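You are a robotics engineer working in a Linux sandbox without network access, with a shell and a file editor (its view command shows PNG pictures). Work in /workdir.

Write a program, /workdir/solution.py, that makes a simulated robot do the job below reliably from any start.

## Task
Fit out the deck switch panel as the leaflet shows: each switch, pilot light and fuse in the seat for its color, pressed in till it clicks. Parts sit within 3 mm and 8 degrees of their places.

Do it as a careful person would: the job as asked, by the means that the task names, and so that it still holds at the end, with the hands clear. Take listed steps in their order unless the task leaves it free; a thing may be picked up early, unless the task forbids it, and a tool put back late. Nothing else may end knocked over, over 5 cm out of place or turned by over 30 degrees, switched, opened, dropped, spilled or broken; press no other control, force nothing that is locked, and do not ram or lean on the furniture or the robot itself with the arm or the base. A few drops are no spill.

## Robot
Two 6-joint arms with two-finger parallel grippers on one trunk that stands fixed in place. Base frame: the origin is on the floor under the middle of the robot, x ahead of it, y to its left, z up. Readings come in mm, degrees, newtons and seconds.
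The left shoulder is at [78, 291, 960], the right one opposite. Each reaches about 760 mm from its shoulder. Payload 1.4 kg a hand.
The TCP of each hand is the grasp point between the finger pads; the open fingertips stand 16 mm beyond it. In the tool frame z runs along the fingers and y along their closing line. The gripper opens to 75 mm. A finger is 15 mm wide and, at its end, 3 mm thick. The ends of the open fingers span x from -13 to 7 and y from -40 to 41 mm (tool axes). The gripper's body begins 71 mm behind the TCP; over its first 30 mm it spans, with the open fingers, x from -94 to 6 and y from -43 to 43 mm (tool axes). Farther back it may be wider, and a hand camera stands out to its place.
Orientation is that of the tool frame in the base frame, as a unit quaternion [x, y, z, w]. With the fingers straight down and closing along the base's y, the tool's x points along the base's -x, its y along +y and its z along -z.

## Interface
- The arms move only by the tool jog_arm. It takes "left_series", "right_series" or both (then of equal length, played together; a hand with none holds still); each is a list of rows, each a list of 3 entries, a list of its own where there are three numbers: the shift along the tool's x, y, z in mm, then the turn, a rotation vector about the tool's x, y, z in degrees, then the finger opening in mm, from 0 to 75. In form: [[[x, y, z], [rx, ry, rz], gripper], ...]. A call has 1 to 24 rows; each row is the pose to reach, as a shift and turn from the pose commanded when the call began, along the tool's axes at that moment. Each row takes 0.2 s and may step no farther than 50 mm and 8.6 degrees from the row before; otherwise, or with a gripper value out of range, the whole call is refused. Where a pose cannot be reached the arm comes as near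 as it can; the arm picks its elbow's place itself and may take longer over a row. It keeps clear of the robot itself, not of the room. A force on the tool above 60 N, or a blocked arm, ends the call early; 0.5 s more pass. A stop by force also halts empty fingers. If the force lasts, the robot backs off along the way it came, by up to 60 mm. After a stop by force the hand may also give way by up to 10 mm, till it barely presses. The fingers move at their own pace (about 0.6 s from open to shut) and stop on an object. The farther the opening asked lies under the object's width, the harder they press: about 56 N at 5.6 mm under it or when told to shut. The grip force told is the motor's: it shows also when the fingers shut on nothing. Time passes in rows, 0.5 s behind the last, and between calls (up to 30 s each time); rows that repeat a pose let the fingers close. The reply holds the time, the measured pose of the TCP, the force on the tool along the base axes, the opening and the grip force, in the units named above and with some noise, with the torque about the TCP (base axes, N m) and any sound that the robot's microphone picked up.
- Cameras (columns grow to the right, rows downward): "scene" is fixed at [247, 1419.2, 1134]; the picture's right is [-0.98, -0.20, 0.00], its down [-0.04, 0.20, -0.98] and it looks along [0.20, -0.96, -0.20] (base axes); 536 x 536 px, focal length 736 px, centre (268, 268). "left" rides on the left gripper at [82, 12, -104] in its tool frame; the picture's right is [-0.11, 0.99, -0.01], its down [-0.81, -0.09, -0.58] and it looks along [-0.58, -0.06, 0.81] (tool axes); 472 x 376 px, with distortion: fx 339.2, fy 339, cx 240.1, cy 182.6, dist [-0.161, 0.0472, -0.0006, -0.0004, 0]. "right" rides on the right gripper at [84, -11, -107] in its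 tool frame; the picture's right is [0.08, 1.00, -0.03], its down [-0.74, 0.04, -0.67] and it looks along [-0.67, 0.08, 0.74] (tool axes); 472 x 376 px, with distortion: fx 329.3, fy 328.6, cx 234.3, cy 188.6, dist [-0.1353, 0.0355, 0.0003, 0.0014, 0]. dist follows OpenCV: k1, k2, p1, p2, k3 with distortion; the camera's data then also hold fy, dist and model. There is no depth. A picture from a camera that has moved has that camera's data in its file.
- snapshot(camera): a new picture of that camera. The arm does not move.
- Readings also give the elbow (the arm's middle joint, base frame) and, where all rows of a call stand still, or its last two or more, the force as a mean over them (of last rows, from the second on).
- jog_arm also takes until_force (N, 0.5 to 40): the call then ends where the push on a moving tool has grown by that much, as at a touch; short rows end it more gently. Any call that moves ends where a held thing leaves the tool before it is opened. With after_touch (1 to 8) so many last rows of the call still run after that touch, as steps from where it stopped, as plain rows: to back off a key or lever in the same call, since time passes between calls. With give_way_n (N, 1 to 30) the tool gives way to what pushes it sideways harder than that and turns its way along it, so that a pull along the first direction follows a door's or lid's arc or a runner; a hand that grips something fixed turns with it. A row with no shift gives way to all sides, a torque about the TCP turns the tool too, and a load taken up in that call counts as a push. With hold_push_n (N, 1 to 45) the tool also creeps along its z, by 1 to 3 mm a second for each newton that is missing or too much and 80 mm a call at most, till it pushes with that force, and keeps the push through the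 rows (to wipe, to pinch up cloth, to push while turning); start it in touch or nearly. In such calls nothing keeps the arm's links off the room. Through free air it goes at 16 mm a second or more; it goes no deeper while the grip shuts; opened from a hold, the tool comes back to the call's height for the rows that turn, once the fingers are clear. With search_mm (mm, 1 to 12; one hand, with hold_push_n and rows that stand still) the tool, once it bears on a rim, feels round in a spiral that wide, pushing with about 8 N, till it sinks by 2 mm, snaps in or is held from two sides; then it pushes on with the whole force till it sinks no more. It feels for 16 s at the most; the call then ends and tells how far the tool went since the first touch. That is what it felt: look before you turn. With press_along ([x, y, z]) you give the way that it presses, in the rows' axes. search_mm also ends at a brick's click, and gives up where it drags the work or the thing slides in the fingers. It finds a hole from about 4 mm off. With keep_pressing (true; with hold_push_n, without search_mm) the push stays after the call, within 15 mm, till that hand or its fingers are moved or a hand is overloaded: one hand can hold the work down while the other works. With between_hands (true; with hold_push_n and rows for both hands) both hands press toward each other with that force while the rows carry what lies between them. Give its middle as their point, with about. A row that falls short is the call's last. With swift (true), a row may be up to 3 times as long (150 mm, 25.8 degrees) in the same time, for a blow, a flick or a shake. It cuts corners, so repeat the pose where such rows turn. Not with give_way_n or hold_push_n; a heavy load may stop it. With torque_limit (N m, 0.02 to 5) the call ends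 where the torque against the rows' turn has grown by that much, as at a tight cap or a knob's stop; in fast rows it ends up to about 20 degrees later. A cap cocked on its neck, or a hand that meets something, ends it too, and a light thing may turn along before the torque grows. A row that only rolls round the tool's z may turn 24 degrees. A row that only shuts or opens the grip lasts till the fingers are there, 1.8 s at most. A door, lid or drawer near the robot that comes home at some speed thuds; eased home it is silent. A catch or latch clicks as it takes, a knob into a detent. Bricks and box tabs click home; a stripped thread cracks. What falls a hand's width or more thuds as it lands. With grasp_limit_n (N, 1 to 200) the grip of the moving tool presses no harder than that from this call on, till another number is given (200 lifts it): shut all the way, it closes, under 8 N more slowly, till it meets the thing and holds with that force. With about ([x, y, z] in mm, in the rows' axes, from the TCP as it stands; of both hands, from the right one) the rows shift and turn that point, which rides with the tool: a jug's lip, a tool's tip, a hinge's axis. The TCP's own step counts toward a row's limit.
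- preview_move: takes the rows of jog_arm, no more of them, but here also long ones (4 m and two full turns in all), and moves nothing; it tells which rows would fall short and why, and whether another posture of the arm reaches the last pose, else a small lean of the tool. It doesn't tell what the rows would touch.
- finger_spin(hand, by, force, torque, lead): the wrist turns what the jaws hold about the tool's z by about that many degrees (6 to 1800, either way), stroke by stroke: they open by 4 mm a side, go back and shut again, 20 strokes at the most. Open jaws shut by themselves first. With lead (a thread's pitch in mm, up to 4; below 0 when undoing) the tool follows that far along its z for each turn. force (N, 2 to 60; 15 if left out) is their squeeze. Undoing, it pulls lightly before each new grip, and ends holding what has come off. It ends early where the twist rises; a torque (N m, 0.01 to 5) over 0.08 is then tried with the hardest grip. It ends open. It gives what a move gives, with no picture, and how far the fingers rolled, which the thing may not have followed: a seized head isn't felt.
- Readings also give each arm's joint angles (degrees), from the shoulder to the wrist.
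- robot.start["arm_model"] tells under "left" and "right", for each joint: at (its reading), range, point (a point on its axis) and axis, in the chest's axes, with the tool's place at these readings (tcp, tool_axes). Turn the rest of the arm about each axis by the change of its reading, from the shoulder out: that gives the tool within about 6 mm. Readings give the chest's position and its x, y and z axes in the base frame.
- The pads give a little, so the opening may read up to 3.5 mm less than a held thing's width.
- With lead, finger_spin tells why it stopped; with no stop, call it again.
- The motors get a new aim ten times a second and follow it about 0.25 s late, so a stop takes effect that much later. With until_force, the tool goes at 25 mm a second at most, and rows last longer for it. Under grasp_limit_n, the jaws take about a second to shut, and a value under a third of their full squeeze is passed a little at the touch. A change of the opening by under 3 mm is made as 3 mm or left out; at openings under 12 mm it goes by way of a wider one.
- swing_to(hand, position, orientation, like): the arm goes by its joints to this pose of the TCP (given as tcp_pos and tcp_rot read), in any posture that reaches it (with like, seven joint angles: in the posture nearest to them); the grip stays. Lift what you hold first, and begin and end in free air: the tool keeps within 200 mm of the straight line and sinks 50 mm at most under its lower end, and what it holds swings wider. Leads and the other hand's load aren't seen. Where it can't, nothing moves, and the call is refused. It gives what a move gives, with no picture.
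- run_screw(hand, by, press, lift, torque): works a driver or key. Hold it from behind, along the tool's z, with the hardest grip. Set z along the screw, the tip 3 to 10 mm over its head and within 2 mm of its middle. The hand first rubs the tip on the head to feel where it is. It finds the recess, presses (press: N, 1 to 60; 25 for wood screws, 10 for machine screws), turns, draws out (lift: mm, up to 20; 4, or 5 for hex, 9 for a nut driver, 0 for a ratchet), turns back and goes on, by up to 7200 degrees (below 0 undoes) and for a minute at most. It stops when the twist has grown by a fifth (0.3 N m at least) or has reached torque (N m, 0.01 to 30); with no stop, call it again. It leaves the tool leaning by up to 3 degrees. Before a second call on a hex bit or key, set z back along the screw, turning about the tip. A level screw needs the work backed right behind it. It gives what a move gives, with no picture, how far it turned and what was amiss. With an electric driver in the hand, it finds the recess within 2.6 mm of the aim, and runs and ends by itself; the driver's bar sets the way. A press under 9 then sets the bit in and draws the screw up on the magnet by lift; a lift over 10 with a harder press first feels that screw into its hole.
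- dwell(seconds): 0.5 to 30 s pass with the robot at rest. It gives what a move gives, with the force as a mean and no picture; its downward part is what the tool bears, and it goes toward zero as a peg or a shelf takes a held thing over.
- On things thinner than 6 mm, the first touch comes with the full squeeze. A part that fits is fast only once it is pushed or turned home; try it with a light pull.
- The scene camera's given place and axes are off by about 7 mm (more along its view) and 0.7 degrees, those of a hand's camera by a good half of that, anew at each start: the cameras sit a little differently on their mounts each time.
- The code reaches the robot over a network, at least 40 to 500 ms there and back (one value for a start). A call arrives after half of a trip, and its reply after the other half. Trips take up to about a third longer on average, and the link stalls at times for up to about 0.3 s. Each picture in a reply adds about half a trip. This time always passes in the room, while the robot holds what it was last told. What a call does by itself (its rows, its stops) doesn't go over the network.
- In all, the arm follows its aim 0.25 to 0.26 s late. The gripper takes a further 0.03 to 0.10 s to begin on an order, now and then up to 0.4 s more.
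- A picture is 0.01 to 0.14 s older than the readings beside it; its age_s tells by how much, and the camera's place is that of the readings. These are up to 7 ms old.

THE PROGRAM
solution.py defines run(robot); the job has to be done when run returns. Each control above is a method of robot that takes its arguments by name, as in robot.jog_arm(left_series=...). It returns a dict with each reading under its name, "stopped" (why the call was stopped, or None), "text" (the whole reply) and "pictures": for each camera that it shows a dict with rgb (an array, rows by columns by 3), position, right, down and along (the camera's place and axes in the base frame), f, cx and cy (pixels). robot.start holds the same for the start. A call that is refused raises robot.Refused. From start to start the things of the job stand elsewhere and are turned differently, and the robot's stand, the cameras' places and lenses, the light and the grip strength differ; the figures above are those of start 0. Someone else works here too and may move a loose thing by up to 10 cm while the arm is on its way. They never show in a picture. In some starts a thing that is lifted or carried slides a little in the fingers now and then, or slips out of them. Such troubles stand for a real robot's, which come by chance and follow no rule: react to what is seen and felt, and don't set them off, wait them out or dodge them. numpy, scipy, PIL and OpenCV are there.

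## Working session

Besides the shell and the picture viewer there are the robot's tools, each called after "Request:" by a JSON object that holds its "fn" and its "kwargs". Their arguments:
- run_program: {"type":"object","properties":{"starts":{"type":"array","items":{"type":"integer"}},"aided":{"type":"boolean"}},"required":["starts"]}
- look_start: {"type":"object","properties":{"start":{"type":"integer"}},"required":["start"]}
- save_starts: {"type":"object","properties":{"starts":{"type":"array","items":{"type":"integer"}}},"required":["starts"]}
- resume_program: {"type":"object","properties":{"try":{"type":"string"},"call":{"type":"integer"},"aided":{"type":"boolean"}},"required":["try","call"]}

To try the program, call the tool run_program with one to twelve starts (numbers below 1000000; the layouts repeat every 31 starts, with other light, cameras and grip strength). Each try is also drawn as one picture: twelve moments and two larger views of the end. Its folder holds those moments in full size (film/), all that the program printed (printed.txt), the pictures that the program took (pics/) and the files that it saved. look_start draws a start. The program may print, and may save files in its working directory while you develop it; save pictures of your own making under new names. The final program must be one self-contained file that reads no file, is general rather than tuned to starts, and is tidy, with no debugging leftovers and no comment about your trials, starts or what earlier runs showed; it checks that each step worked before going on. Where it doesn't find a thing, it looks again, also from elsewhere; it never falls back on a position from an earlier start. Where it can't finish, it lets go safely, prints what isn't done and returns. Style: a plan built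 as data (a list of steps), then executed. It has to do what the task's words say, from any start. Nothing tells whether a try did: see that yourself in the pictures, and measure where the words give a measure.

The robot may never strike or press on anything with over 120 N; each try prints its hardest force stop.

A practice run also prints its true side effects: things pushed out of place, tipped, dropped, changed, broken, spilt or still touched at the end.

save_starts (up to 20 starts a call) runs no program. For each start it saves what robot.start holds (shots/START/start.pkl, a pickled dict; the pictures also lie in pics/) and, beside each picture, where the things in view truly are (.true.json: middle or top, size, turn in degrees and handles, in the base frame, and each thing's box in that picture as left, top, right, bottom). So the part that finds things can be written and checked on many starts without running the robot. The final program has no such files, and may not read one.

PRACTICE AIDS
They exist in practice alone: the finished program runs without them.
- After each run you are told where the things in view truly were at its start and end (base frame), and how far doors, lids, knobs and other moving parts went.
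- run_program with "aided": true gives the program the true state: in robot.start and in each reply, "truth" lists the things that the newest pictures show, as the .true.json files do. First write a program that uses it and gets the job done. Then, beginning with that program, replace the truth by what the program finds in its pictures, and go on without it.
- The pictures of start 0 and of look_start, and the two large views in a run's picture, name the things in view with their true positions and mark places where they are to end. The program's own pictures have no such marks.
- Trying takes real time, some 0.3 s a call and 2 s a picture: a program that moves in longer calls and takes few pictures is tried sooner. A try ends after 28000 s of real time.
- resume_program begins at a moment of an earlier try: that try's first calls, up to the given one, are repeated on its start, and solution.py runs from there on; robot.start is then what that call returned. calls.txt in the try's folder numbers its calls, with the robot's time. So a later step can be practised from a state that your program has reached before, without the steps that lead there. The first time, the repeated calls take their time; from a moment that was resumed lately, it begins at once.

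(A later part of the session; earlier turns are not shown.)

```bash
cd /workdir && cat src/d_calib.py src/e_arm.py src/f_parts.py
```

```text
# ---------------------------------------------------------------------------
# Finding the panel, and learning from it where the hands truly are
# ---------------------------------------------------------------------------

def level_plan(view, image, xs, ys, height):
    """The image laid out on a level plane, and where that plane is in sight."""
    grid = np.stack(np.broadcast_arrays(xs[:, None], ys[None, :], height), axis=-1)
    points = moved(inverse(view.pose), grid)
    return sample(image, view.project(points)), view.shows(points)


def panel_pattern(yaw, scale, cell):
    """The empty panel from above: positive on its face, negative on its seats."""
    x, y = np.meshgrid(np.arange(-100, 101, cell), np.arange(-172, 173, cell), indexing="ij")
    x, y = (x * np.cos(yaw) + y * np.sin(yaw)) / scale, (y * np.cos(yaw) - x * np.sin(yaw)) / scale
    across = np.abs(y[..., None] - COLUMNS).min(axis=-1)
    dark = (((np.abs(x - ROW["switch"]) < SWITCH_HOLE[0] / 2) & (across < SWITCH_HOLE[1] / 2))
            | (np.hypot(x, across) < LIGHT_HOLE / 2) | ((np.abs(x - ROW["fuse"] - 2) < 9) & (across < 18)))
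    face = (x > PANEL_FRONT) & (x < PANEL_BACK) & (np.abs(y) < PANEL_HALF) & ~dark
    return (face / face.sum() - dark / dark.sum()).astype(np.float32)


def fit_panel(view, panel, reaches, spread=(25, 25, 20, 0.08, 0.08, 0.08), filled=(), solids=()):
    """Fit the panel's empty seats, starting from `panel`, its scaled pose in the room."""
    start = inverse(view.pose) @ panel

    def outline(eye):
        return panel_outline(eye, filled)

    stages = [(outline, view.soft, reach, 0.03) if reach > 3 else (outline, view.gray, reach, 1.5)
              for reach in reaches]
    return fit_edges(view, lambda values: start @ motion(values), spread, stages, solids)


def search_panel(view, height):
    """The best fit of the panel anywhere in the picture, and how many of its columns it rests on."""
    cell = 4.0
    xs, ys = np.arange(300, 820, cell), np.arange(-400, 560, cell)
    plan, seen = level_plan(view, view.soft, xs, ys, height)
    plan = np.where(seen, plan - cv2.morphologyEx(plan * seen, cv2.MORPH_CLOSE, np.ones((9, 9))), 0)
    guesses = []
    for yaw, scale in itertools.product(DEG * np.arange(-28, 29, 4), (0.85, 0.92, 1.0, 1.08, 1.17)):
        match = cv2.filter2D(plan.astype(np.float32), -1, panel_pattern(yaw, scale, cell),
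                             borderType=cv2.BORDER_CONSTANT)
        i, j = np.unravel_index(match.argmax(), match.shape)
        guesses.append((match[i, j], upright(xs[i], ys[j], height, yaw) @ sized(scale)))
    guesses.sort(key=lambda guess: -guess[0])

    def merit(fit):
        return fit.matched - 0.5 * fit.seen

    best = max((fit_panel(view, pose, (14, 10, 6, 4, 2)) for _, pose in guesses[:4]), key=merit)
    best = max((fit_panel(view, view.pose @ best.pose @ shift(y=PITCH * step), (4, 2, 2))
                for step in range(-3, 4)), key=merit)
    if best.matched < 80 or best.share < 0.7:
        return None, 0
    columns = np.abs(best.points[:, 1:2] - COLUMNS).argmin(axis=1)
    return best, int((np.bincount(columns, minlength=6) >= 12).sum())


def panel_tint(view, fit):
    """The colour of the panel's face between the pilot light seats, at a mean of 1."""
    points = moved(fit.pose, list(itertools.product(range(-20, 21, 4), COLUMNS[1:] + PITCH / 2, [0])))
    colour = np.median(sample(view.rgb, view.project(points[view.shows(points)])[None])[0], axis=0)
    return colour / colour.mean()


def joint_loads(hand, q, play=0.0):
    """Where the first joint stands in its play (-1 to 1), and the arm's weight on the others in N m."""
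    frames = joint_frames(hand, q)
    axes = jacobian(hand, q)[3:].T
    loads = np.zeros(6)
    for link, weight, centre in LINK_WEIGHTS:
        for joint in range(1, link + 1):
            lever = moved(frames[link], centre) - frames[joint][:3, 3]
            loads[joint] += weight * (axes[joint, 1] * lever[0] - axes[joint, 0] * lever[1]) / 1000
    return np.r_[play, loads[1:]]


class HandModel:
    """What the readings leave out: joint offsets, play, sag, and the errors of the camera's data."""

    USUAL = np.r_[np.zeros(6), DEG * np.array([0.13, 0.055, 0.055, 0.25, 0.45]), np.zeros(15), -0.9 * DEG]
    SPREAD = np.r_[DEG * np.array([0.4, 0.5, 0.6, 2.5, 2, 2.5, 0.05, 0.02, 0.02, 0.12, 0.2]),
                   [3.5] * 3, [0.4 * DEG] * 3, 3, 3, 2, 2, 0.004, [3.0] * 3, 0.25 * DEG, 0.4 * DEG]

    def __init__(self, hand, values=USUAL):
        self.hand, self.values = hand, values
        self.offsets, self.give = values[:6], np.r_[values[6:11], 0]
        self.mount = motion(values[11:17])
        self.lens = np.r_[values[17:22], np.zeros(4)]
        read, true = (tool_pose(hand, USUAL_POSTURE + offsets)[:3, 3] for offsets in (0, self.offsets))
        self.foot = shift(*read) @ motion(np.r_[values[22:], 0]) @ shift(*-true)

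    def correction(self, q, loads):
        """The motion that takes the hand from where it is read to where it is."""
        true = self.foot @ tool_pose(self.hand, q + self.offsets + self.give * loads)
        return true @ inverse(tool_pose(self.hand, q))

    def readings_at(self, pose):
        """What the joints read when the tool truly has this pose."""
        q = joint_angles(self.hand, inverse(self.foot) @ pose)[0]
        return q - self.offsets - self.give * joint_loads(self.hand, q - self.offsets)


class Sighting:
    """What one picture of the panel tells about the camera's pose and lens."""

    def __init__(self, hand, view, fit):
        self.hand, self.q, self.read_pose = hand, view.q, view.read_pose
        self.loads = view.loads
        self.lens = (view.lens - view.read_lens)[:5]
        scale = np.linalg.norm(fit.pose[:3, 0])
        self.pose = sized(1 / scale) @ fit.pose

        def misses(change):
            points = moved(self.pose @ motion(change), fit.points)
            pixels = view.project(points, view.lens + np.r_[change[6:], np.zeros(4)])
            return ((fit.pixels - pixels) * fit.normals).sum(axis=1) / 0.5

        miss = misses(np.zeros(11))
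        basis, slopes = np.linalg.qr(np.stack([(miss - misses(step)) * 1e5 for step in np.eye(11) * 1e-5], axis=1))
        play = slopes[:, :6] * ([0.4] * 3 + [0.1 * DEG] * 3)
        whiten = inverse(np.linalg.cholesky(np.eye(11) + play @ play.T))
        self.slopes, self.wanted = whiten @ slopes, whiten @ basis.T @ miss

    def misfit(self, model, panel):
        camera = model.correction(self.q, self.loads) @ self.read_pose @ model.mount
        expected = sized(1 / panel[4]) @ inverse(camera) @ upright(*panel[:4]) @ sized(panel[4])
        change = np.r_[motion_vector(inverse(self.pose) @ expected), model.lens[:5] - self.lens]
        return self.slopes @ change - self.wanted


def calibrate(sightings, models, panel, rounds=2):
    """The hand models and the panel (x, y, z, yaw, scale) that best explain the sightings."""
    size = len(HandModel.SPREAD)
    places = {hand: np.r_[0:5, 5 + size * n:5 + size * (n + 1)] for n, hand in enumerate(models)}
    values = np.concatenate([panel] + [model.values for model in models.values()])
    spread = np.r_[200, 200, 30, 1, 0.08, np.tile(HandModel.SPREAD, len(models))]
    centre = np.r_[panel[:4], 1.0, np.tile(HandModel.USUAL, len(models))]
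    for round_number in range(rounds):
        information, pull = np.eye(len(values)), (centre - values) / spread
        for hand, place in places.items():
            trials = values[place] + np.vstack([np.zeros(len(place)), np.diag(spread[place] * 1e-4)])
            trials = [(HandModel(hand, trial[5:]), trial[:5]) for trial in trials]
            for sighting in (s for s in sightings if s.hand == hand):
                misfits = np.array([sighting.misfit(*trial) for trial in trials])
                slopes = (misfits[1:] - misfits[0]) * 1e4
                weight = 1 / (1 + (misfits[0] ** 2).sum() / 100) if round_number > 1 else 1.0
                information[np.ix_(place, place)] += weight * slopes @ slopes.T
                pull[place] -= weight * slopes @ misfits[0]
        values = values + spread * np.linalg.solve(information, pull)
    return {hand: HandModel(hand, values[place][5:]) for hand, place in places.items()}, values[:5]


# ---------------------------------------------------------------------------
# Moving an arm whose joints are soft and have friction
# ---------------------------------------------------------------------------

STIFFNESS = np.array([80e3, 80e3, 80e3, 10e3, 10e3, 10e3])
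FRICTION_LAG = DEG * np.array([0.27, 0.85, 0.6, 0.55, 0.5, 0.42])
LAG_SCATTER = DEG * np.array([0.07, 0.17, 0.2, 0.22, 0.15, 0.15])
DROOP = DEG * np.array([0.0, 0.15, 0.05, 0.05, 0.0, 0.0])
JOINT_SETS = [np.array(chosen) for chosen in itertools.product((True, False), repeat=6)][:-1]
LEAST_ELBOW = 26 * DEG
MOST_WIND, MOST_SLANT = 44 * DEG, 0.35


class Setback(Exception):
    """A step did not work out."""


class Arm:
    def __init__(self, robot, hand):
        self.robot, self.hand = robot, hand
        self.model = HandModel(hand)
        self.grip, self.cast, self.play, self.q = 75.0, 1.0, 0.0, None
        self.clicked = self.adrift = False
        self.note(robot.start)
        self.aim = self.read_tool
        self.camera = inverse(self.read_tool) @ View(robot.start["pictures"][hand]).pose
        self.rest = shift(280, 400 * SIDE[hand], 950) @ pointing(0, 0)

    def note(self, reply):
        """Take in the readings of a reply."""
        told = shift(*reply[self.hand + "_tcp_pos"])
        told[:3, :3] = Rotation.from_quat(reply[self.hand + "_tcp_rot"]).as_matrix()
        q = DEG * np.delete(reply[self.hand + "_joint angles"], 2)
        trust = np.r_[[1 / 0.1] * 3, [1 / (0.06 * DEG)] * 3]
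        slopes = np.vstack([trust[:, None] * jacobian(self.hand, q), np.eye(6) / (0.035 * DEG)])
        miss = np.r_[trust * gap(tool_pose(self.hand, q), told), np.zeros(6)]
        q = q + np.linalg.lstsq(slopes, miss, rcond=None)[0]
        if self.q is not None:
            self.play = np.clip(self.play - (q[0] - self.q[0]) / max(self.model.give[0], 0.02 * DEG), -1, 1)
        self.q, self.loads = q, joint_loads(self.hand, q, self.play)
        self.read_tool = tool_pose(self.hand, self.q)
        self.opening = reply[self.hand + "_gripper_width"]
        self.force = np.array(reply[self.hand + "_contact_force"])
        sounds = reply.get("text", "").partition("heard:")[2].partition("\n")[0]
        self.clicked = self.clicked or "snap" in sounds or "click" in sounds

    @property
    def tool(self):
        return self.model.correction(self.q, self.loads) @ self.read_tool

    @property
    def command(self):
        return joint_angles(self.hand, self.aim)[0]

    def spare(self, pose):
        """How many mm farther than this pose the arm reaches well; below zero if it doesn't get there."""
        q, stretch = joint_angles(self.hand, pose)
        if stretch < 6 or (q < JOINT_RANGE[:, 0] + 8 * DEG).any() or (q > JOINT_RANGE[:, 1] - 8 * DEG).any():
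            return -1.0
        read = tool_pose(self.hand, self.model.readings_at(pose))
        return min(stretch - 6, joint_angles(self.hand, read)[1] - 9)

    def skin(self, opening):
        """Points on the edges of the hand and its camera, in the tool's frame."""
        bodies = hand_solids(np.eye(4), opening, 0) + [(CAMERA, self.camera @ self.model.mount, 0)]
        return np.vstack([moved(pose, np.linspace(*ends, int(np.linalg.norm(ends[0] - ends[1]) / 8) + 2))
                          for solid, pose, _ in bodies for ends, _, _ in solid.edges])

    def jog(self, path, openings=()):
        """Command a series of joint angles. The fingers go through `openings` on their way to `self.grip`."""
        openings = itertools.chain(openings, itertools.repeat(self.grip))
        for first in range(0, len(path), 24):
            poses = [tool_pose(self.hand, q) for q in path[first:first + 24]]
            steps = [motion_vector(inverse(self.aim) @ pose) for pose in poses]
            rows = [[step[:3].tolist(), (step[3:] / DEG).tolist(), float(next(openings))] for step in steps]
            try:
                reply = self.robot.jog_arm(**{self.hand + "_series": rows})
            except self.robot.Refused as refusal:
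                self.swing(self.q)
                raise Setback(str(refusal)) from refusal
            self.note(reply)
            self.aim = poses[-1]
            if reply["stopped"] or "out of reach" in reply["text"]:
                self.aim, self.adrift = self.read_tool, True
            if self.adrift:
                self.swing(self.q)
            if reply["stopped"]:
                raise Setback(reply["stopped"])

    def swing(self, q):
        """Go by the joints to a posture. This also makes the commanded pose known again after a stop."""
        aim = tool_pose(self.hand, q)
        try:
            reply = self.robot.swing_to(hand=self.hand, position=aim[:3, 3].tolist(),
                                        orientation=Rotation.from_matrix(aim[:3, :3]).as_quat().tolist(),
                                        like=np.insert(q / DEG, 2, 0).tolist())
        except self.robot.Refused:
            return
        self.note(reply)
        self.adrift = bool(reply["stopped"])
        self.aim = self.read_tool if self.adrift else aim

    def ramp(self, goal, pace):
        """Commands that lead from the present one to `goal`, by about `pace` mm a row."""
        count = int(travel(self.aim, tool_pose(self.hand, goal)) / pace) + 1
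        return list(np.linspace(self.command, goal, count + 1)[1:])

    def set_grip(self, opening, by_way_of=()):
        self.grip = opening
        self.jog([self.command] * (len(by_way_of) + 5), by_way_of)

    def lead(self, change):
        """How far the command must run ahead of joints that are to move by `change`."""
        sense = np.clip(change / LAG_SCATTER, -1, 1)
        play = self.model.give[0] * (sense[0] + abs(sense[0]) * self.play)
        return FRICTION_LAG * sense + np.r_[play, np.zeros(5)] - DROOP

    def move(self, pose, pace=25.0):
        """Go to a pose by at most `pace` mm a row: the TCP along a straight line, the hand turning with the joints."""
        start = self.tool
        first, last = joint_angles(self.hand, start)[0], joint_angles(self.hand, pose)[0]

        def on_the_way(share):
            turned = tool_pose(self.hand, first + share * (last - first))
            return shift(*gap(turned, between(start, pose, share))[:3]) @ turned

        length = 8 * max(travel(on_the_way(step / 8), on_the_way((step + 1) / 8)) for step in range(8))
        count = int(length / pace * np.pi / 2) + 2
        shares = (1 - np.cos(np.linspace(0, np.pi, count + 1))) / 2
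        path = np.array([self.model.readings_at(on_the_way(share)) for share in shares])
        path[:, 0] += self.q[0] - path[0, 0]
        path += np.maximum(LEAST_ELBOW - path[:, 2:3], 0) * [0, -0.5, 1, -0.5, 0, 0]
        path = np.clip(path, JOINT_RANGE[:, 0] + 2 * DEG, JOINT_RANGE[:, 1] - 2 * DEG)
        trend = path - path[np.maximum(np.arange(count + 1) - max(4, count // 3), 0)]
        trend[:4] = trend[min(4, count)]
        commands = [q + self.lead(change) for q, change in zip(path, trend)]
        self.jog(self.ramp(commands[0], 20) + commands[1:] + commands[-1:] * 2)

    def home_in(self, pose, point, slack, tries=10):
        """Nudge the fewest joints till `point` of the tool is where `pose` puts it.

        `slack` is what may remain: mm sideways, mm in height, and degrees."""
        weights = 1 / np.r_[slack[0], slack[0], slack[1], [slack[2] * DEG] * 3]
        urge = np.zeros(6)
        for _ in range(tries):
            miss = weights * gap(self.tool, pose, point)
            self.tries = _  # DEV
            if miss @ miss < 1:
                return
            slopes = jacobian(self.hand, self.q)
            slopes[:3] += np.cross(slopes[3:].T, self.tool[:3, :3] @ point).T
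            slopes *= weights[:, None]

            def outcome(chosen):
                change = np.zeros(6)
                change[chosen] = np.linalg.lstsq(slopes[:, chosen], miss, rcond=None)[0]
                scatter = ((slopes * LAG_SCATTER)[:, chosen] ** 2).sum()
                return ((miss - slopes @ change) ** 2).sum() + 0.2 * scatter, change

            change = min(map(outcome, JOINT_SETS), key=lambda result: result[0])[1]
            before, sense = self.q, np.sign(change)
            goal = before + change + self.lead(sense) + sense * urge * LAG_SCATTER
            self.jog(self.ramp(goal - sense * np.minimum(np.abs(change), 2 * LAG_SCATTER), 30) + [goal])
            urge = np.where((self.q - before) * change < 0.3 * change**2, urge + 0.7, 0)

    def bearing(self, pose, point, force):
        """The command that bears down with `force` newtons on `point` of the tool, held up at `pose`.

        Where that would wind the wrist up too far, the push slants a little toward the fingers' own line."""
        q = np.r_[self.q[0], self.model.readings_at(pose)[1:]]
        for slant in np.linspace(0, MOST_SLANT, 8):
            push = force * (slant * unit(pose[:3, 2] * [1, 1, 0]) - UP)
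            torques = jacobian(self.hand, q).T @ np.r_[push, np.cross(pose[:3, :3] @ point, push)]
            goal = q + torques * (1 / STIFFNESS + self.model.give / 1000)
            wind = np.linalg.norm(gap(tool_pose(self.hand, q), tool_pose(self.hand, goal))[3:])
            self.wound = round(slant, 2), round(wind / DEG)  # DEV
            if wind < MOST_WIND:
                return goal
        raise Setback("the arm cannot press so hard in this posture")

    def push(self, pose, point, force):
        goal = self.bearing(pose, point, force)
        self.jog(self.ramp(goal, 15) + [goal] * 3)

    def stroke(self, pose, point, force):
        """Raise the push to `force` for a moment, and ease it again."""
        rise = self.ramp(self.bearing(pose, point, force), 42)[:11]
        self.jog(rise + rise[-1:] + rise[::-1] + [self.command])

    def look(self, margin=2.0):
        """A picture from the hand's camera at rest, with its pose and lens set right by the hand's model."""
        for _ in range(3):
            view = View(self.robot.snapshot(camera=self.hand)["pictures"][self.hand], self.cast)
            if np.linalg.norm(gap(self.read_tool @ self.camera, view.pose)[:3]) < 1.2:
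                self.camera = between(self.camera, inverse(self.read_tool) @ view.pose, 0.1)
                break
            trace("   unsettled")  # DEV
            self.note(self.robot.dwell(seconds=0.6))
        view.q, view.loads, view.read_pose, view.read_lens = self.q, self.loads, view.pose, view.lens
        view.pose = self.model.correction(self.q, self.loads) @ view.read_pose @ self.model.mount
        view.tool = view.pose @ inverse(self.camera @ self.model.mount)
        view.lens = view.read_lens + self.model.lens
        view.screens = hand_solids(inverse(view.pose) @ view.tool, self.opening, margin)
        return view


# ---------------------------------------------------------------------------
# The parts, and finding them in pictures
# ---------------------------------------------------------------------------

@dataclass(eq=False)
class Kind:
    """A kind of part. Its z points out of the seat; its origin is where it bears on the seat."""
    name: str
    bodies: list    # solids and their finishes
    symmetry: int   # the least turn about z, in degrees, that is taken to change nothing
    grips: dict     # for setting it in: the hand's heading in degrees, and the width between the fingers
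    tips: float     # how far over the origin the fingertips then stay
    waist: float    # the z at which it is taken when it has fallen over
    rise: float     # how far over the panel's face the seat lies
    rests: tuple    # how it may be put down: tilts about x (0) or y (1), in degrees
    falls: tuple    # how else it may land

    def __post_init__(self):
        self.hull = Solid(np.vstack([solid.corners for solid, _ in self.bodies]))
        self.foot, self.top = self.hull.corners[:, 2].min(), self.hull.corners[:, 2].max()
        self.head = np.array([0.0, 0.0, self.top / 2])


def rocker_half(sign):
    profile = (0, 3.6), (0, 11.1), (15.1, 3.6), (15.1, 14.3)
    return Solid([(sign * x, y, z) for y in (-9.7, 9.7) for x, z in profile])


def blade(sign):
    return Solid(list(itertools.product((-0.6, 0.6), (4.4 * sign, 12.6 * sign), (-13.0, 0))))


FUSE = Kind("fuse", [(block(8.7, 28.8, 0, 21.0), "paint"), (blade(1), "tin"), (blade(-1), "tin")],
            symmetry=180, grips={0: 28.8}, tips=6.0, waist=10.5, rise=4.9,
            rests=((1, 90),), falls=((0, 90), (1, 180), (1, 0)))
LIGHT = Kind("light", [(lathed((15, 3.4), (15, 10.4), (13.7, 12.35), (11.1, 13.5)), "paint"),
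                       (lathed((16.8, 0), (16.8, 3.4)), "chrome"),
                       (lathed((10, 0), (10, -12.8), (7.8, -14)), "black")],
             symmetry=15, grips={0: 15.0}, tips=3.0, waist=4.0, rise=0.0,
             rests=((1, 90),), falls=((1, 75), (1, 180), (1, 0)))
SWITCH = Kind("switch", [(rocker_half(1), "paint"), (rocker_half(-1), "paint"),
                         (block(36.8, 24.8, 0, 3.6), "black"), (block(31.9, 20.1, -18.3, 0), "black")],
              symmetry=180, grips={0: 19.4, 90: 30.2}, tips=4.8, waist=1.8, rise=0.0,
              rests=((1, 0), (0, 82.7), (1, 82.4)), falls=((1, 180),))

# What the leaflet shows: the kinds in the order in which they go in, and their colours from left to right
LEAFLET = {FUSE: ("blue", "red", "orange", "green", "yellow", "yellow"),
           LIGHT: ("green", "yellow", "green", "red", "yellow", "red"),
           SWITCH: ("black", "black", "white", "red", "white", "red")}


@dataclass(eq=False)
class Part:
    """A part, at its pose in the room or, while it is held, in the tool's frame."""
    kind: Kind
    colour: str
    scale: float
    pose: np.ndarray = None
    doubt: np.ndarray = None    # covariance of the pose, about the head
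    sunk: bool = False          # its foot is in a hole
    column: int = None          # the seat that it stands in
    presses: int = 0
    home: bool = False          # it has clicked
    hue: float = None
    merit: float = 0.0          # how well it matched its last picture

    @property
    def body(self):
        return self.pose @ sized(self.scale)

    @property
    def head(self):
        return moved(self.body, self.kind.head)

    @property
    def fallen(self):
        return self.pose[2, 2] < 0.95

    def resting(self, spot, attitude):
        """Its pose with the head over a spot on a floor, turned as `attitude` is."""
        body = attitude @ sized(self.scale)
        lowest = moved(body, self.kind.hull.corners)[:, 2].min()
        return shift(*(spot - np.r_[moved(body, self.kind.head)[:2], lowest])) @ attitude

    def layers(self, eye):
        """Its bodies in sight with their colours, the farthest from `eye` first."""
        def distance(body):
            heights = body[0].corners[:, 2]
            return abs(eye[2] - np.clip(eye[2], heights.min(), heights.max()))

        return [(solid, self.colour if finish == "paint" else finish)
                for solid, finish in sorted(self.kind.bodies, key=distance, reverse=True)
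                if solid.middle[2] > 0 or not self.sunk]

    def outline(self, eye):
        """The edges that show against something of another colour."""
        layers = self.layers(eye)
        from_eye = shift(*-eye)
        edges = [np.zeros((0, 9))]
        for solid, finish in layers:
            if finish == "chrome":
                continue
            rows = solid.outline(eye)
            for other, other_finish in layers:
                if other is not solid:
                    rays = rows[:, :3] - eye
                    lost = (other.hides(from_eye, 3 * rays, 0.2) if other_finish == finish
                            else other.hides(from_eye, rays, -0.1))
                    rows = rows[~lost]
            edges.append(rows)
        return np.vstack(edges)


def spreads(*deviations):
    """A covariance from deviations in mm along, and in degrees about, the three axes."""
    return np.diag(np.r_[deviations[:3], DEG * np.array(deviations[3:])] ** 2)


def match_patches(view, part, body, reach):
    """How well the part's colours cover the picture's (0 to 1), and at which shift in pixels.

    `body` is its scaled pose in the camera's frame."""
    middle = moved(body, [0, 0, (part.kind.foot + part.kind.top) / 2])
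    half = int(27 * part.scale * view.lens[0] / max(middle[2], 40)) + 4
    centre = np.round(view.project(middle))
    patches, whole = {}, 0
    for solid, finish in part.layers(inverse(body)[:3, 3]):
        cover = view.cover(solid, body, centre - half, (2 * half + 1,) * 2)
        patches = {name: patch * (1 - cover) for name, patch in patches.items()}
        patches[finish] = patches.get(finish, 0) + cover
        whole = whole | cover
    around = cv2.dilate(whole, np.ones((half // 6 * 2 + 1,) * 2)) - patches.pop("chrome", 0) - patches.pop("tin", 0)
    patches.pop("white", None)

    def overlap(image, patch):
        corner = centre - half - reach
        window = cv2.warpAffine(image, np.c_[np.eye(2), -corner], (2 * (half + reach) + 1,) * 2)
        return cv2.matchTemplate(window, np.float32(patch), cv2.TM_CCORR)

    common = either = area = 1e-6
    for finish, patch in patches.items():
        both = overlap(view.mask(finish), patch)
        common, area = common + both, area + patch.sum()
        either = either + overlap(view.clear, patch) + overlap(view.mask(finish), around) - both
    scores = common / np.maximum(either, 0.7 * area + 1)
    row, column = np.unravel_index(scores.argmax(), scores.shape)
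    return scores[row, column], np.array([column, row]) - reach


def best_match(view, part, poses, reach):
    """The part at that one of the poses, slid level by up to `reach` mm, where its colours match best."""
    back = inverse(view.pose)
    bodies = [back @ pose @ sized(part.scale) for pose in poses]
    reach = int(reach * view.lens[0] / max(bodies[0][2, 3], 60)) + 1
    matches = [match_patches(view, part, body, reach) for body in bodies]
    best = int(np.argmax([score for score, _ in matches]))
    start, up = moved(bodies[best], part.kind.head), back[:3, 2]
    ray = view.rays(view.project(start) + matches[best][1])[0]
    body = shift(*(ray * (start @ up) / (ray @ up) - start)) @ bodies[best]
    return replace(part, pose=view.pose @ body @ sized(1 / part.scale), merit=match_patches(view, part, body, 1)[0])


def blobs(view, colour, height):
    """The middles of part-sized patches of a colour on a level, near the camera."""
    cell = 2.5
    xs, ys = (view.pose[axis, 3] + np.arange(-340, 341, cell) for axis in (0, 1))
    plan, seen = level_plan(view, view.mask(colour), xs, ys, height)
    plan = np.float32(plan * seen)
    plan = cv2.GaussianBlur(plan, (0, 0), 8 / cell) - cv2.GaussianBlur(plan, (0, 0), 24 / cell)
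    return [(xs[i], ys[j]) for i, j in np.argwhere((plan > 0.15) & (plan == cv2.dilate(plan, np.ones((7, 7)))))]


def fit_part(view, part, frame=np.eye(4), reaches=(4, 2.5, 2), solids=()):
    """The part with its edges fitted to the picture, and the share of them that was found.

    `frame` is where the frame of its pose lies in the room."""
    root = np.linalg.cholesky(part.doubt)
    into_camera, pivot = inverse(view.pose) @ frame, shift(*part.head)
    about_head = inverse(pivot) @ part.pose

    def place(values):
        return into_camera @ pivot @ motion(root @ values) @ about_head @ sized(part.scale)

    fit = fit_edges(view, place, np.ones(6), [(part.outline, view.light, reach, 0.5) for reach in reaches], solids)
    if fit.doubt is None:
        return part, 0.0
    view.fits = getattr(view, "fits", []) + [fit]  # DEV
    return replace(part, pose=pivot @ motion(root @ fit.values) @ about_head, doubt=root @ fit.doubt @ root.T), fit.share


def fit_merit(view, part, frame=np.eye(4)):
    """The part fitted to the picture, with a merit of up to 1 for its edges and 1 for its colours."""
    seen, share = fit_part(view, part, frame)
    return replace(seen, merit=share + match_patches(view, seen, inverse(view.pose) @ frame @ seen.body, 1)[0])


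def paint_seen(view, part):
    """The name and the hue of the colour that the picture shows on the part's painted bodies."""
    body, size = inverse(view.pose) @ part.body, view.gray.shape[::-1]
    painted = np.zeros(size[::-1], np.uint8)
    for solid, finish in replace(part, colour="paint").layers(inverse(body)[:3, 3]):
        painted[view.cover(solid, body, np.zeros(2), size) > 0] = finish == "paint"
    painted = cv2.erode(painted, np.ones((3, 3))) * view.clear > 0
    if painted.sum() < 20:
        return None, None
    hue, saturation, _ = cv2.cvtColor(np.median(view.rgb[painted], axis=0)[None, None], cv2.COLOR_RGB2HSV)[0, 0]
    if part.kind is SWITCH and saturation < 0.4:
        return "black" if view.mask("black")[painted].mean() > 0.5 else "white", None
    names = [name for name in LEAFLET[part.kind] if name in PAINTS]
    return min(names, key=lambda name: hue_gap(hue, PAINTS[name][0])), hue
```

```bash
cd /workdir && cat src/h_bench.py src/i_cell.py src/k_carry.py
```

```text
# ---------------------------------------------------------------------------
# The work place, and routes for the parts across it
# ---------------------------------------------------------------------------

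PAD = np.array([-1.5, 0.0, 10.0])
ROOM_TO_GRIP = 16.0
TIP_CLEARANCE = 1.5


@dataclass(eq=False)
class Place:
    """Where a part is or may be put: a seat of the panel (with its column), a hole of the tray, or an open spot."""
    pose: np.ndarray
    column: int = None
    hole: bool = False


@dataclass(eq=False)
class Grasp:
    pose: np.ndarray    # the tool in the part's frame
    width: float
    lean: int
    sets_in: bool       # it leaves the part's foot free


@dataclass
class Leg:
    """One arm takes a part, with the tool at `grasp` in the part's frame, and puts it at `target`."""
    arm: Arm
    grasp: np.ndarray
    width: float
    target: Place
    cost: float


class Bench:
    def __init__(self, panel):
        self.frame, self.scale = upright(*panel[:4]), panel[4]
        self.panel = self.frame @ sized(self.scale)
        self.table = panel[2] - PANEL_HEIGHT * self.scale
        self.cruise = panel[2] + 80
        self.tray = self.panel @ shift(-50, -340, TRAY_HEIGHT - PANEL_HEIGHT)
        self.front = PANEL_FRONT    # how far toward the robot the table is known to reach, in the panel's frame
        self.parts = []

    def seat(self, kind, column):
        return Place(self.frame @ shift(*self.scale * np.array([ROW[kind.name], COLUMNS[column], kind.rise])), column, True)

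    def seated(self):
        return {(part.kind.name, part.column): part for part in self.parts if part.column is not None}

    def missing(self, kind):
        """The colours of the parts of a kind whose places are not known."""
        return list((Counter(LEAFLET[kind]) - Counter(part.colour for part in self.parts if part.kind is kind)).elements())

    def locate_tray(self):
        """Lay the tray's holes under the parts that stand in it."""
        parts = [part for part in self.parts if part.sunk and part.column is None]

        def misfit(tray):
            misses = [np.linalg.norm(moved(tray, TRAY_HOLES[part.kind.name]) - part.pose[:3, 3], axis=1) for part in parts]
            return sum(min(*miss, 20) for miss in misses) + 0.03 * travel(self.tray, tray)

        self.tray = min((upright(*part.pose[:2, 3], self.tray[2, 3], yaw * DEG) @ sized(self.scale) @ shift(*-hole)
                         for part in parts[:3] for hole in TRAY_HOLES[part.kind.name] for yaw in range(-60, 61)),
                        key=misfit, default=self.tray)

    def off_panel(self, x, y):
        """How far a spot lies outside the panel's outline."""
        x, y, _ = moved(inverse(self.panel), [x, y, 0])
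        return self.scale * max(PANEL_FRONT - x, x - PANEL_BACK, abs(y) - PANEL_HALF)

    def off_tray(self, x, y):
        x, y, _ = moved(inverse(self.tray), [x, y, 0])
        return self.scale * max(abs(x) - TRAY_LENGTH / 2, abs(y) - TRAY_WIDTH / 2)

    def floor(self, x, y):
        """The point at a spot on which a thing would lie."""
        height = self.panel[2, 3] if self.off_panel(x, y) < 0 else self.tray[2, 3] if self.off_tray(x, y) < 0 else self.table
        return np.array([x, y, height])

    def screens(self, view, before=None):
        """The parts as screens for a picture: all, or those that are nearer than the part `before`."""
        back = inverse(view.pose)

        def distance(part):
            return np.linalg.norm(moved(back, part.head)) if part else np.inf

        return [(part.kind.hull, back @ part.body, 1.5 if before else 3.0)
                for part in self.parts if distance(part) < distance(before)]

    def is_clear(self, skin, tool, taken=None):
        """Whether a hand with this skin keeps off the table, the panel, the tray and all parts but `taken`."""
        points = moved(tool, skin)
        margins = np.clip(0.04 * np.linalg.norm(skin - PAD, axis=1) - 1, 0, 4)
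        if (points[:, 2] < self.table + margins).any():
            return False
        low = points[:, 2] < self.panel[2, 3] + 45
        obstacles = [(PANEL_BOX, self.panel, 0.0), (PANEL_FOOT, self.panel, 0.0), (TRAY, self.tray, 0.0)]
        obstacles += [(part.kind.hull, part.body, 1.5) for part in self.parts
                      if part is not taken and np.linalg.norm(points - part.head, axis=1).min() < 45]
        for solid, pose, least in obstacles:
            distances = (moved(inverse(pose), points[low]) @ solid.planes[:, :3].T + solid.planes[:, 3]).max(axis=1)
            if (distances < np.maximum(margins[low], least)).any():
                return False
        return True

    def free_spots(self, taken, count=8):
        """Spots of bare table, no nearer to its edge than the parts stood at first."""
        def room(spot):
            others = [np.hypot(*(part.head - spot)[:2]) for part in self.parts if part is not taken]
            return min(self.off_panel(*spot[:2]) + 5, self.off_tray(*spot[:2]) + 15, 110, *others)

        grid = itertools.product(np.arange(self.front, 0, 20), range(-500, 501, 20), [-PANEL_HEIGHT * self.scale])
        spots = [spot for spot in moved(self.frame, list(grid)) if abs(spot[1]) < 400 and room(spot) > 50]
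        chosen = []
        for spot in sorted(spots, key=lambda spot: 0.3 * spot[0] - room(spot)):
            if all(np.linalg.norm(spot - other) > 70 for other in chosen):
                chosen.append(spot)
        return chosen[:count]

    def open_places(self, part, attitudes):
        return [Place(part.resting(spot, turn(2, yaw * DEG) @ attitude))
                for spot, attitude, yaw in itertools.product(self.free_spots(part), attitudes, range(0, 360, 30))]

    def stops(self, part):
        """Where a part may be put down on its way: in seats of another colour, which hold it loosely, or on the table."""
        kind = part.kind
        seats = [self.seat(kind, column) for column, colour in enumerate(LEAFLET[kind])
                 if kind is not SWITCH and colour != part.colour and (kind.name, column) not in self.seated()]
        return seats + self.open_places(part, [turn(axis, tilt * DEG) for axis, tilt in kind.rests if part.fallen or not tilt])


def setting_grasps(part):
    """Grasps on a part's head. On a part that lies, the fingertips stay off the floor."""
    for (heading, width), lean in itertools.product(part.kind.grips.items(), range(8, 57, 2)):
        tool, about = pointing(0, lean * DEG), turn(2, heading * DEG)
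        tips, ahead = moved(tool, FINGER_TIP.corners), -moved(tool, PAD)[0]
        if part.fallen:
            flank = part.scale * (part.kind.hull.corners @ about[:3, 0]).max()
            ahead = min(ahead, flank - TIP_CLEARANCE - tips[:, 0].max())
        pose = about @ shift(ahead, 0, part.kind.tips * part.scale - tips[:, 2].min()) @ tool
        yield Grasp(pose, width * part.scale, lean, True)


def fetching_grasps(part):
    """Grasps across a fallen part, as it lies."""
    corners, waist = moved(part.body, part.kind.hull.corners), moved(part.body, part.kind.waist * UP)
    for axis, sense, lean in itertools.product(part.pose[:3, :3].T, (1, -1), range(-36, 55, 6)):
        if abs(axis[2]) < 0.6:
            tool = pointing(np.arctan2(-sense * axis[0], sense * axis[1]), lean * DEG)
            span = (corners - waist) @ axis
            tool[:3, 3] = waist + axis * (span.min() + span.max()) / 2 - moved(tool, PAD)
            tool[2, 3] += max(corners[:, 2].min() + TIP_CLEARANCE - moved(tool, FINGER_TIP.corners)[:, 2].min(), 0)
            yield Grasp(inverse(part.pose) @ tool, np.ptp(span), lean, False)


def route_cost(legs):
    return sum(leg.cost for leg in legs)


class Router:
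    """Finds the way of a part to its seat. Where no arm has both in reach with one grasp, it is put down between."""

    def __init__(self, bench, arms, part):
        self.bench, self.arms, self.part = bench, arms, part
        self.start = Place(part.pose, part.column, part.sunk)
        self.grasps = [*setting_grasps(part), *(fetching_grasps(part) if part.fallen else ())]
        self.twists = np.array([turn(2, angle * DEG) for angle in range(0, 360, part.kind.symmetry)])
        self.skins = {(arm, width): arm.skin(width + ROOM_TO_GRIP)
                      for arm in arms for width in {grasp.width for grasp in self.grasps}}
        self.known = {}

    def hold(self, place, arm, grasp):
        """The easiest way round for an arm to have a grasp at a place: its cost and the part's twist."""
        options = []
        for twist, tool in zip(self.twists, place.pose @ self.twists @ grasp.pose):
            if abs(tool[2, 1]) < 0.15 and tool[2, 2] < -0.5 and (spare := arm.spare(shift(z=18) @ tool)) >= 0:
                options.append((4 / (spare + 3) + joint_angles(arm.hand, tool)[0][5] ** 2 / 2, twist, tool))
        for cost, twist, tool in sorted(options, key=lambda option: option[0]):
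            if self.bench.is_clear(self.skins[arm, grasp.width], tool, self.part):
                return cost, twist
        return None

    def holds(self, place):
        if place not in self.known:
            self.known[place] = {(arm, grasp): hold for arm, grasp in itertools.product(self.arms, self.grasps)
                                 if (grasp.sets_in or not place.hole) and (hold := self.hold(place, arm, grasp))}
        return self.known[place]

    def leg(self, source, target):
        takes, puts = self.holds(source), self.holds(target)

        def cost(way):
            return 4 + takes[way][0] + puts[way][0] + ((way[1].lean - 18) / 15) ** 2

        way = min((way for way in takes if way in puts), key=cost, default=None)
        if way is None:
            return None
        (arm, grasp), take, put = way, takes[way][1], puts[way][1]
        return Leg(arm, take @ grasp.pose, grasp.width, replace(target, pose=target.pose @ put @ take.T), cost(way))

    def cheapest(self, source, onward):
        """The cheapest route from a place, given the routes onward from others."""
        routes = [[leg, *rest] for target, rest in onward.items() if (leg := self.leg(source, target))]
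        return min(routes, key=route_cost, default=None)

    def route(self, goal):
        """The cheapest list of legs to the goal, worked out backward from it."""
        onward, stops = {goal: []}, self.bench.stops(self.part)
        best = self.cheapest(self.start, onward)
        for count in range(2, 6):
            if best and (route_cost(best) < 5 * count or len(best) < count - 1):
                break
            onward.update({stop: legs for stop in stops if (legs := self.cheapest(stop, onward))})
            best = self.cheapest(self.start, onward)
        return best

    def way_out(self):
        """A leg that only takes the part, as it lies, to an open spot."""
        return self.cheapest(self.start, {place: [] for place in self.bench.open_places(self.part, [self.part.pose])})


# ---------------------------------------------------------------------------
# Looking the work over
# ---------------------------------------------------------------------------

PANEL_GREY = np.array([0.975, 1.0, 1.025])
STOCK_SIDE = {FUSE: "right", LIGHT: "right", SWITCH: "left"}
# x, y (for the left arm; mirrored for the right), height over the table, lean
LOOKOUTS = ((340, 420, 180, 0), (470, 450, 160, 10), (560, 400, 140, 26), (470, 330, 160, 8),
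            (570, 290, 140, 26), (470, 200, 160, 10), (340, 180, 180, 0), (340, 300, 180, 0))


def park(arm):
    if np.linalg.norm(gap(arm.tool, arm.rest)[:3]) > 30:
        arm.swing(arm.q)
        arm.move(arm.rest, 35)


def tour(arm, panel, count=18):
    """Views of the panel from postures that differ as much as they can."""
    frame, poses = upright(*panel[:4]), []
    for x, y, z, yaw, lean in itertools.product((-140, -90, -40, 10), (-140, -70, 0, 70, 140), (50, 80),
                                                range(-75, 76, 25), (0, 15, 30, 42)):
        pose = frame @ shift(x, y, z) @ pointing(yaw * DEG, lean * DEG)
        sight = unit(moved(inverse(pose), frame[:3, 3]) - arm.camera[:3, 3])
        if sight @ [-0.45, 0, 0.893] > 0.96 and arm.spare(pose) > 12:
            poses.append(pose)
    postures = np.array([joint_angles(arm.hand, pose)[0] for pose in poses])
    postures = (postures - postures.mean(axis=0)) / postures.std(axis=0)
    chosen = [np.linalg.norm(postures, axis=1).argmin()]
    while len(chosen) < count:
        chosen.append(np.linalg.norm(postures[:, None] - postures[chosen], axis=2).min(axis=1).argmax())
    return [poses[number] for number in chosen]


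def find_panel(arm, guess):
    """Look, from one place after another, till all six columns of the panel are in the picture."""
    guess = np.array(guess, float)
    for x, y in ((0, 0), (10, 25), (-30, -25), (0, 70), (0, -70), (-60, 40), (-60, -40), (-20, 120), (-20, -120)):
        pose = shift(guess[0] - 70 + x, guess[1] + 25 * SIDE[arm.hand] + y, guess[2] + 115)
        arm.move(within_reach(arm, pose @ pointing(-10 * DEG * SIDE[arm.hand], 20 * DEG), 12))
        view = arm.look(5)
        fit, columns = search_panel(view, guess[2])
        trace("search", columns)  # DEV
        if columns == 6:
            return view, fit
        if fit:
            guess[:2] = (view.pose @ fit.pose)[:2, 3]
    raise Setback("the panel was not found")


def within_reach(arm, pose, spare=0.0):
    """The pose, drawn in toward the arm's foot as far as needed."""
    inward = unit((arm_foot(arm.hand) - moved(pose, -np.array(HAND))) * [1, 1, 0])
    for distance in range(0, 200, 3):
        if arm.spare(shift(*distance * inward) @ pose) >= spare:
            return shift(*distance * inward) @ pose
    return pose


def measure_up(arms):
    """Find the panel and calibrate both hands and their cameras on it."""
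    sightings, panel = [], None
    for arm in arms:
        arm.swing(arm.model.readings_at(arm.rest))
    for arm in arms:
        view, fit = find_panel(arm, (555, 80, 785) if panel is None else panel[:3])
        if panel is None:
            pose = view.pose @ fit.pose
            panel = np.r_[pose[:3, 3], yaw_of(pose), np.linalg.norm(pose[:3, 0])]
        tints = []
        for pose in [None] + tour(arm, panel):
            if pose is not None:
                arm.move(pose, 35)
                rough = len(tints) < 5
                view = arm.look(5 if rough else 3)
                offsets = itertools.product((-12, 0, 12) if rough else (0,), repeat=2)
                fit = max((fit_panel(view, Bench(panel).panel @ shift(*offset), (14, 10, 6, 4, 2, 2))
                           for offset in offsets), key=lambda fit: fit.matched - 0.5 * fit.seen)
            if fit.share > 0.75 and fit.matched > 80:
                sightings.append(Sighting(arm.hand, view, fit))
                tints.append(panel_tint(view, fit))
                models, panel = calibrate(sightings, {each.hand: each.model for each in arms}, panel, 2 + len(tints) // 12)
                for each in arms:
                    each.model = models[each.hand]
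        park(arm)
        if len(tints) < 8:
            raise Setback("the panel was not seen well enough")
        arm.cast = np.median(tints, axis=0) / PANEL_GREY
    trace("panel", panel, len(sightings), "chi", np.percentile([np.linalg.norm(x.misfit(models[x.hand], panel)) for x in sightings], [50, 90, 100]))  # DEV
    save_state(panel, arms)  # DEV
    return Bench(panel)


def parts_in(view, bench, kind):
    """The parts of a kind that a picture shows standing ready."""
    found, height = [], bench.table + STOCK_HEIGHT * bench.scale
    for colour in kind.colours:
        sample_part = Part(kind, colour, bench.scale, doubt=spreads(5, 5, 1.5, 0.3, 0.3, 8), sunk=kind is not SWITCH)
        spots = blobs(view, "black", height - 5) if kind is SWITCH else blobs(view, colour, height + kind.top / 2)
        for x, y in spots:
            if bench.off_panel(x, y) < 12 or np.linalg.norm(view.pose[:3, 3] - [x, y, height]) > 400:
                continue
            poses = [upright(x, y, height, yaw * DEG) for yaw in range(0, kind.symmetry, 15)]
            rough = best_match(view, sample_part, poses, 12)
            if rough.merit < 0.55:
                continue
            part, share = max((fit_part(view, replace(rough, pose=rough.pose @ turn(2, angle * DEG)))
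                               for angle in ((0,) if kind is LIGHT else (0, -12, 12))), key=lambda result: result[1])
            part.merit = share * match_patches(view, part, inverse(view.pose) @ part.body, 1)[0]
            if share > 0.7 and part.merit > 0.5 and colour_seen(view, part) == colour:
                found.append(part)
    return found


def survey(arm, bench, kinds, round_number):
    """Look over an arm's side of the table and renew the list of loose parts there."""
    arm.grip, found = 75.0, []
    aside = 30 * min(round_number, 1) * np.array([np.cos(2.4 * round_number), np.sin(2.4 * round_number)])
    for x, y, height, lean in LOOKOUTS:
        pose = shift(x + aside[0], y * SIDE[arm.hand] + aside[1], bench.table + height) @ pointing(0, lean * DEG)
        arm.move(within_reach(arm, pose, 8), 35)
        view = arm.look(3)
        for kind in kinds:
            found += parts_in(view, bench, kind)
    bench.parts = [part for part in bench.parts if part.column is not None or part.kind not in kinds]
    for part in sorted(found, key=lambda part: -part.merit):
        if all(np.linalg.norm(part.head - other.head) > 24 for other in bench.parts):
            bench.parts.append(part)
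            trace("  found", part.kind.name, part.colour, part.pose[:3, 3], round(yaw_of(part.pose) / DEG), round(part.merit, 2), [(o.kind.name[0] + o.colour[0], round(o.merit, 2)) for o in found if np.linalg.norm(part.head - o.head) < 24])  # DEV


# ---------------------------------------------------------------------------
# Taking a part and setting it in
# ---------------------------------------------------------------------------

FEELS = (0, -2, 2, 0, -4, 4, -1, 1)
PRESSES = (11, 16, 22, 28, 33, 37, 41, 45, 49)
SLIDES = (-1.5, 1.5, 3, 4.5, 6, 7.5, 9, 10.5, 12, 14)


class Carry:
    """One leg of a part's route."""

    def __init__(self, bench, part, leg):
        self.bench, self.part, self.leg, self.arm = bench, part, leg, leg.arm
        self.target = leg.target
        self.held = None            # the part in the tool's frame
        self.fix = np.eye(4)        # from where the panel is reckoned to where this hand last saw it
        self.landing = np.zeros(2)  # how far beside its place the part is reckoned to be, once it has touched down
        self.depth = -part.kind.foot * part.scale

    def aloft(self, tool, back=0.0):
        """A pose at cruising height over a tool pose, `back` mm short of it."""
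        pose = shift(*turn(2, yaw_of(tool))[:2, 0] * -back, max(self.bench.cruise - tool[2, 3], 0)) @ tool
        return within_reach(self.arm, pose)

    def sight_panel(self, view):
        back = inverse(view.pose)
        solids = [(part.kind.hull, back @ part.body, 2.0) for part in self.bench.parts if part.column is not None]
        if self.held:
            solids.append((self.held.kind.hull, back @ view.tool @ self.held.body, 2.0))
        fit = fit_panel(view, self.fix @ self.bench.panel, (6, 4, 2, 2), (1.2, 1.2, 1.2, 0.003, 0.003, 0.003),
                        self.bench.seated(), solids)
        if fit.share > 0.6 and fit.matched > 12:
            self.fix = view.pose @ fit.pose @ inverse(self.bench.panel)
        trace("   panel %.2f %d" % (fit.share, fit.seen), short(gap(self.target.pose, self.fix @ self.target.pose)))  # DEV

    def sight_part(self, first=False):
        """Look whether the part still stands where it did, and refine its pose."""
        view, part = self.arm.look(), self.part
        view.screens += self.bench.in_front(view, part)
        guess = replace(part, doubt=part.doubt + spreads(0.6, 0.6, 0.4, 0.1, 0.1, 0.3))
        if part.column is not None:
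            self.sight_panel(view)
            seat = self.fix @ self.bench.seat(part.kind, part.column).pose
            guess = replace(part, pose=shift(*gap(part.pose, seat)[:2]) @ part.pose, doubt=spreads(0.3, 0.5, 1.5, 1, 1, 1.5))
        elif first:
            guess = best_match(view, replace(part, doubt=spreads(4, 4, 1.5, 0.3, 0.3, 4)), [part.pose], 10)
        seen = max((fit_merit(view, replace(guess, pose=shift(z=z) @ guess.pose)) for z in ((0, -1.5, 1.5) if first else (0,))),
                   key=lambda fitted: fitted.merit)
        trace("   part %.2f" % seen.merit, short(gap(part.pose, seen.pose)))  # DEV
        if seen.merit < (1.0 if first else 0.5) or (first and colour_seen(view, seen) != part.colour):
            raise Setback("the part is not where it was")
        if seen.merit >= 1.0:
            part.pose, part.doubt = seen.pose, seen.doubt

    def holds(self):
        return self.held is not None and abs(self.arm.opening - self.leg.width - 1.5) < 6.5

    def sight_held(self, view):
        """Check that the part is still in the fingers, and whether it has slid in them."""
        if not self.holds():
            raise Setback("the part is not in the fingers")
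        guess = replace(self.held, doubt=self.held.doubt + spreads(0.3, 0.2, 0.3, 0.1, 0.5, 0.1))

        def slide(fitted):
            return np.linalg.norm(fitted.head - guess.head)

        fits = [fit_merit(view, guess, view.tool)]
        if fits[0].merit < 1.6:
            down = view.tool[2, :3] * [-1, 0, -1]
            fits += [fit_merit(view, replace(guess, pose=shift(*way * down) @ guess.pose), view.tool) for way in SLIDES]
        self.held = max(fits, key=lambda fitted: fitted.merit - min(0.06 * slide(fitted), 0.3))
        if slide(self.held) > 3:
            trace("   !! SLID %.1f" % slide(self.held), [round(float(f.merit), 2) for f in fits])  # DEV
            self.held = fit_merit(view, replace(self.held, doubt=spreads(0.7, 0.3, 0.7, 0.3, 3, 0.3)), view.tool)
        trace("   held %.2f w %.1f" % (self.held.merit, self.arm.opening), short(gap(self.arm.tool @ inverse(self.leg.grasp), self.arm.tool @ self.held.pose)))  # DEV

    def take(self):
        arm, part, grasp = self.arm, self.part, self.leg.grasp
        arm.grip = self.leg.width + 34
        arm.move(self.aloft(part.pose @ grasp, 50), 35)
        arm.move(within_reach(arm, shift(*turn(2, yaw_of(part.pose @ grasp))[:2, 0] * -35, 60) @ part.pose @ grasp))
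        self.sight_part(first=True)
        arm.grip = self.leg.width + ROOM_TO_GRIP
        arm.move(shift(z=26) @ part.pose @ grasp, 15)
        self.sight_part()
        arm.move(shift(z=1) @ part.pose @ grasp, 6)
        self.sight_part()
        arm.home_in(part.pose @ grasp, PAD, (0.9, 0.8, 1.5))
        self.sight_part()
        trace("  at part", arm.tries, short(gap(part.pose @ grasp, arm.tool, PAD)))  # DEV
        arm.set_grip(0.0)
        free = np.array([1, 0, 1, 0, 1, 0])
        into_tool = np.kron(np.eye(2), arm.tool[:3, :3].T) * free[:, None]
        self.held = replace(part, pose=motion(free * motion_vector(inverse(arm.tool) @ part.pose @ grasp)) @ inverse(grasp),
                            doubt=into_tool @ part.doubt @ into_tool.T + spreads(0.3, 0.5, 0.3, 0.5, 1, 0.5),
                            sunk=False, column=None)
        if not self.holds():
            raise Setback("the fingers missed the part")
        self.bench.parts.remove(part)

    def lift(self):
        self.arm.move(shift(z=self.depth + 10) @ self.arm.tool, 6)
        self.sight_held(self.arm.look())
        self.arm.move(self.aloft(self.arm.tool), 15)

    def over_target(self, height, ahead=0.0):
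        """The tool's pose that holds the part `height` over its place."""
        tool = self.fix @ shift(z=height) @ self.target.pose @ inverse(self.held.pose)
        return shift(*turn(2, yaw_of(tool))[:2, 0] * ahead) @ tool

    @property
    def offset(self):
        """Where the held part is, from its place."""
        return gap(self.fix @ self.target.pose, self.arm.tool @ self.held.pose)

    @property
    def astray(self):
        return np.hypot(*self.offset[:2]) > 6.5

    def inspect(self):
        view = self.arm.look()
        self.sight_held(view)
        if self.target.column is not None:
            self.sight_panel(view)

    def bear_down(self, how, height, force):
        how(shift(*self.landing) @ self.over_target(height), self.held.pose[:3, 3], force)
        trace("   " + how.__name__, force, self.arm.wound, short(self.offset), self.arm.force, self.arm.clicked)  # DEV

    def enter(self):
        """Lower the part's foot into its hole; where it lands on the rim, try a little before and beyond."""
        arm = self.arm
        for ahead in FEELS:
            arm.move(self.over_target(self.depth + 5, ahead), 6)
            self.inspect()
            arm.home_in(self.over_target(self.depth + 3, ahead), moved(self.held.pose, -self.depth * UP), (0.6, 1.2, 1.5))
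            trace("  hover", ahead, arm.tries, short(self.offset))  # DEV
            arm.move(self.over_target(self.depth - 6, ahead), 2.5)
            trace("   down", short(self.offset), arm.force)  # DEV
            self.landing = self.offset[:2]
            for force, least in ((6, -9), (11, 2)):
                if least < self.depth - self.offset[2] < 5 and not self.astray:
                    self.bear_down(arm.push, self.offset[2], force)
            if self.depth - self.offset[2] >= 5 and not self.astray:
                return
            arm.move(shift(z=self.depth + 3 - self.offset[2]) @ arm.tool, 4)
        raise Setback("the part does not go into its hole")

    def deliver(self):
        """Carry the part to its place and lower it till it is borne there."""
        arm, self.fix = self.arm, np.eye(4)
        arm.move(self.aloft(self.over_target(0)))
        arm.move(within_reach(arm, self.over_target(self.depth + 24)), 15)
        self.inspect()
        if self.target.hole:
            self.enter()
        arm.move(shift(*self.offset[:2]) @ self.over_target(0), 3)
        trace("   lowered", short(self.offset), arm.force)  # DEV

    def settle(self):
        self.landing = self.offset[:2]
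        self.bear_down(self.arm.push, 0, 3)

    def press(self):
        """Press ever harder till the part clicks."""
        for force in PRESSES:
            if self.arm.clicked or self.astray:
                return
            try:
                self.bear_down(self.arm.stroke, 0, force)
            except Setback:
                return

    def let_go(self):
        arm, target = self.arm, self.target
        if self.holds():
            proud = 0 if arm.clicked or not target.hole else max(self.offset[2], 0)
            self.bear_down(arm.push, proud, 0)
            self.bench.parts.append(replace(self.held, pose=shift(z=proud) @ target.pose, doubt=spreads(2, 2, 1, 0.3, 0.3, 2),
                                            column=target.column, sunk=target.hole, home=arm.clicked))
        self.held = None
        arm.set_grip(max(arm.grip, self.leg.width + ROOM_TO_GRIP))
        arm.move(within_reach(arm, shift(z=26) @ arm.tool, -1), 6)
        arm.move(self.aloft(arm.tool, 20))

    def transfer(self):
        """Take the part to its place; if that fails with the part still in hand, put it back."""
        try:
            self.lift()
            self.deliver()
        except Setback as trouble:
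            if not self.holds():
                raise
            trace("!! PUT BACK", trouble)  # DEV
            self.target = Place(self.part.pose, self.part.column, self.part.sunk)
            self.lift()
            self.deliver()

    def run(self, last):
        try:
            self.take()
            self.arm.clicked = False
            if self.part.column is None or self.part.column != self.target.column:
                self.transfer()
            self.settle()
            if last and self.target is self.leg.target:
                self.press()
        finally:
            self.let_go()
```

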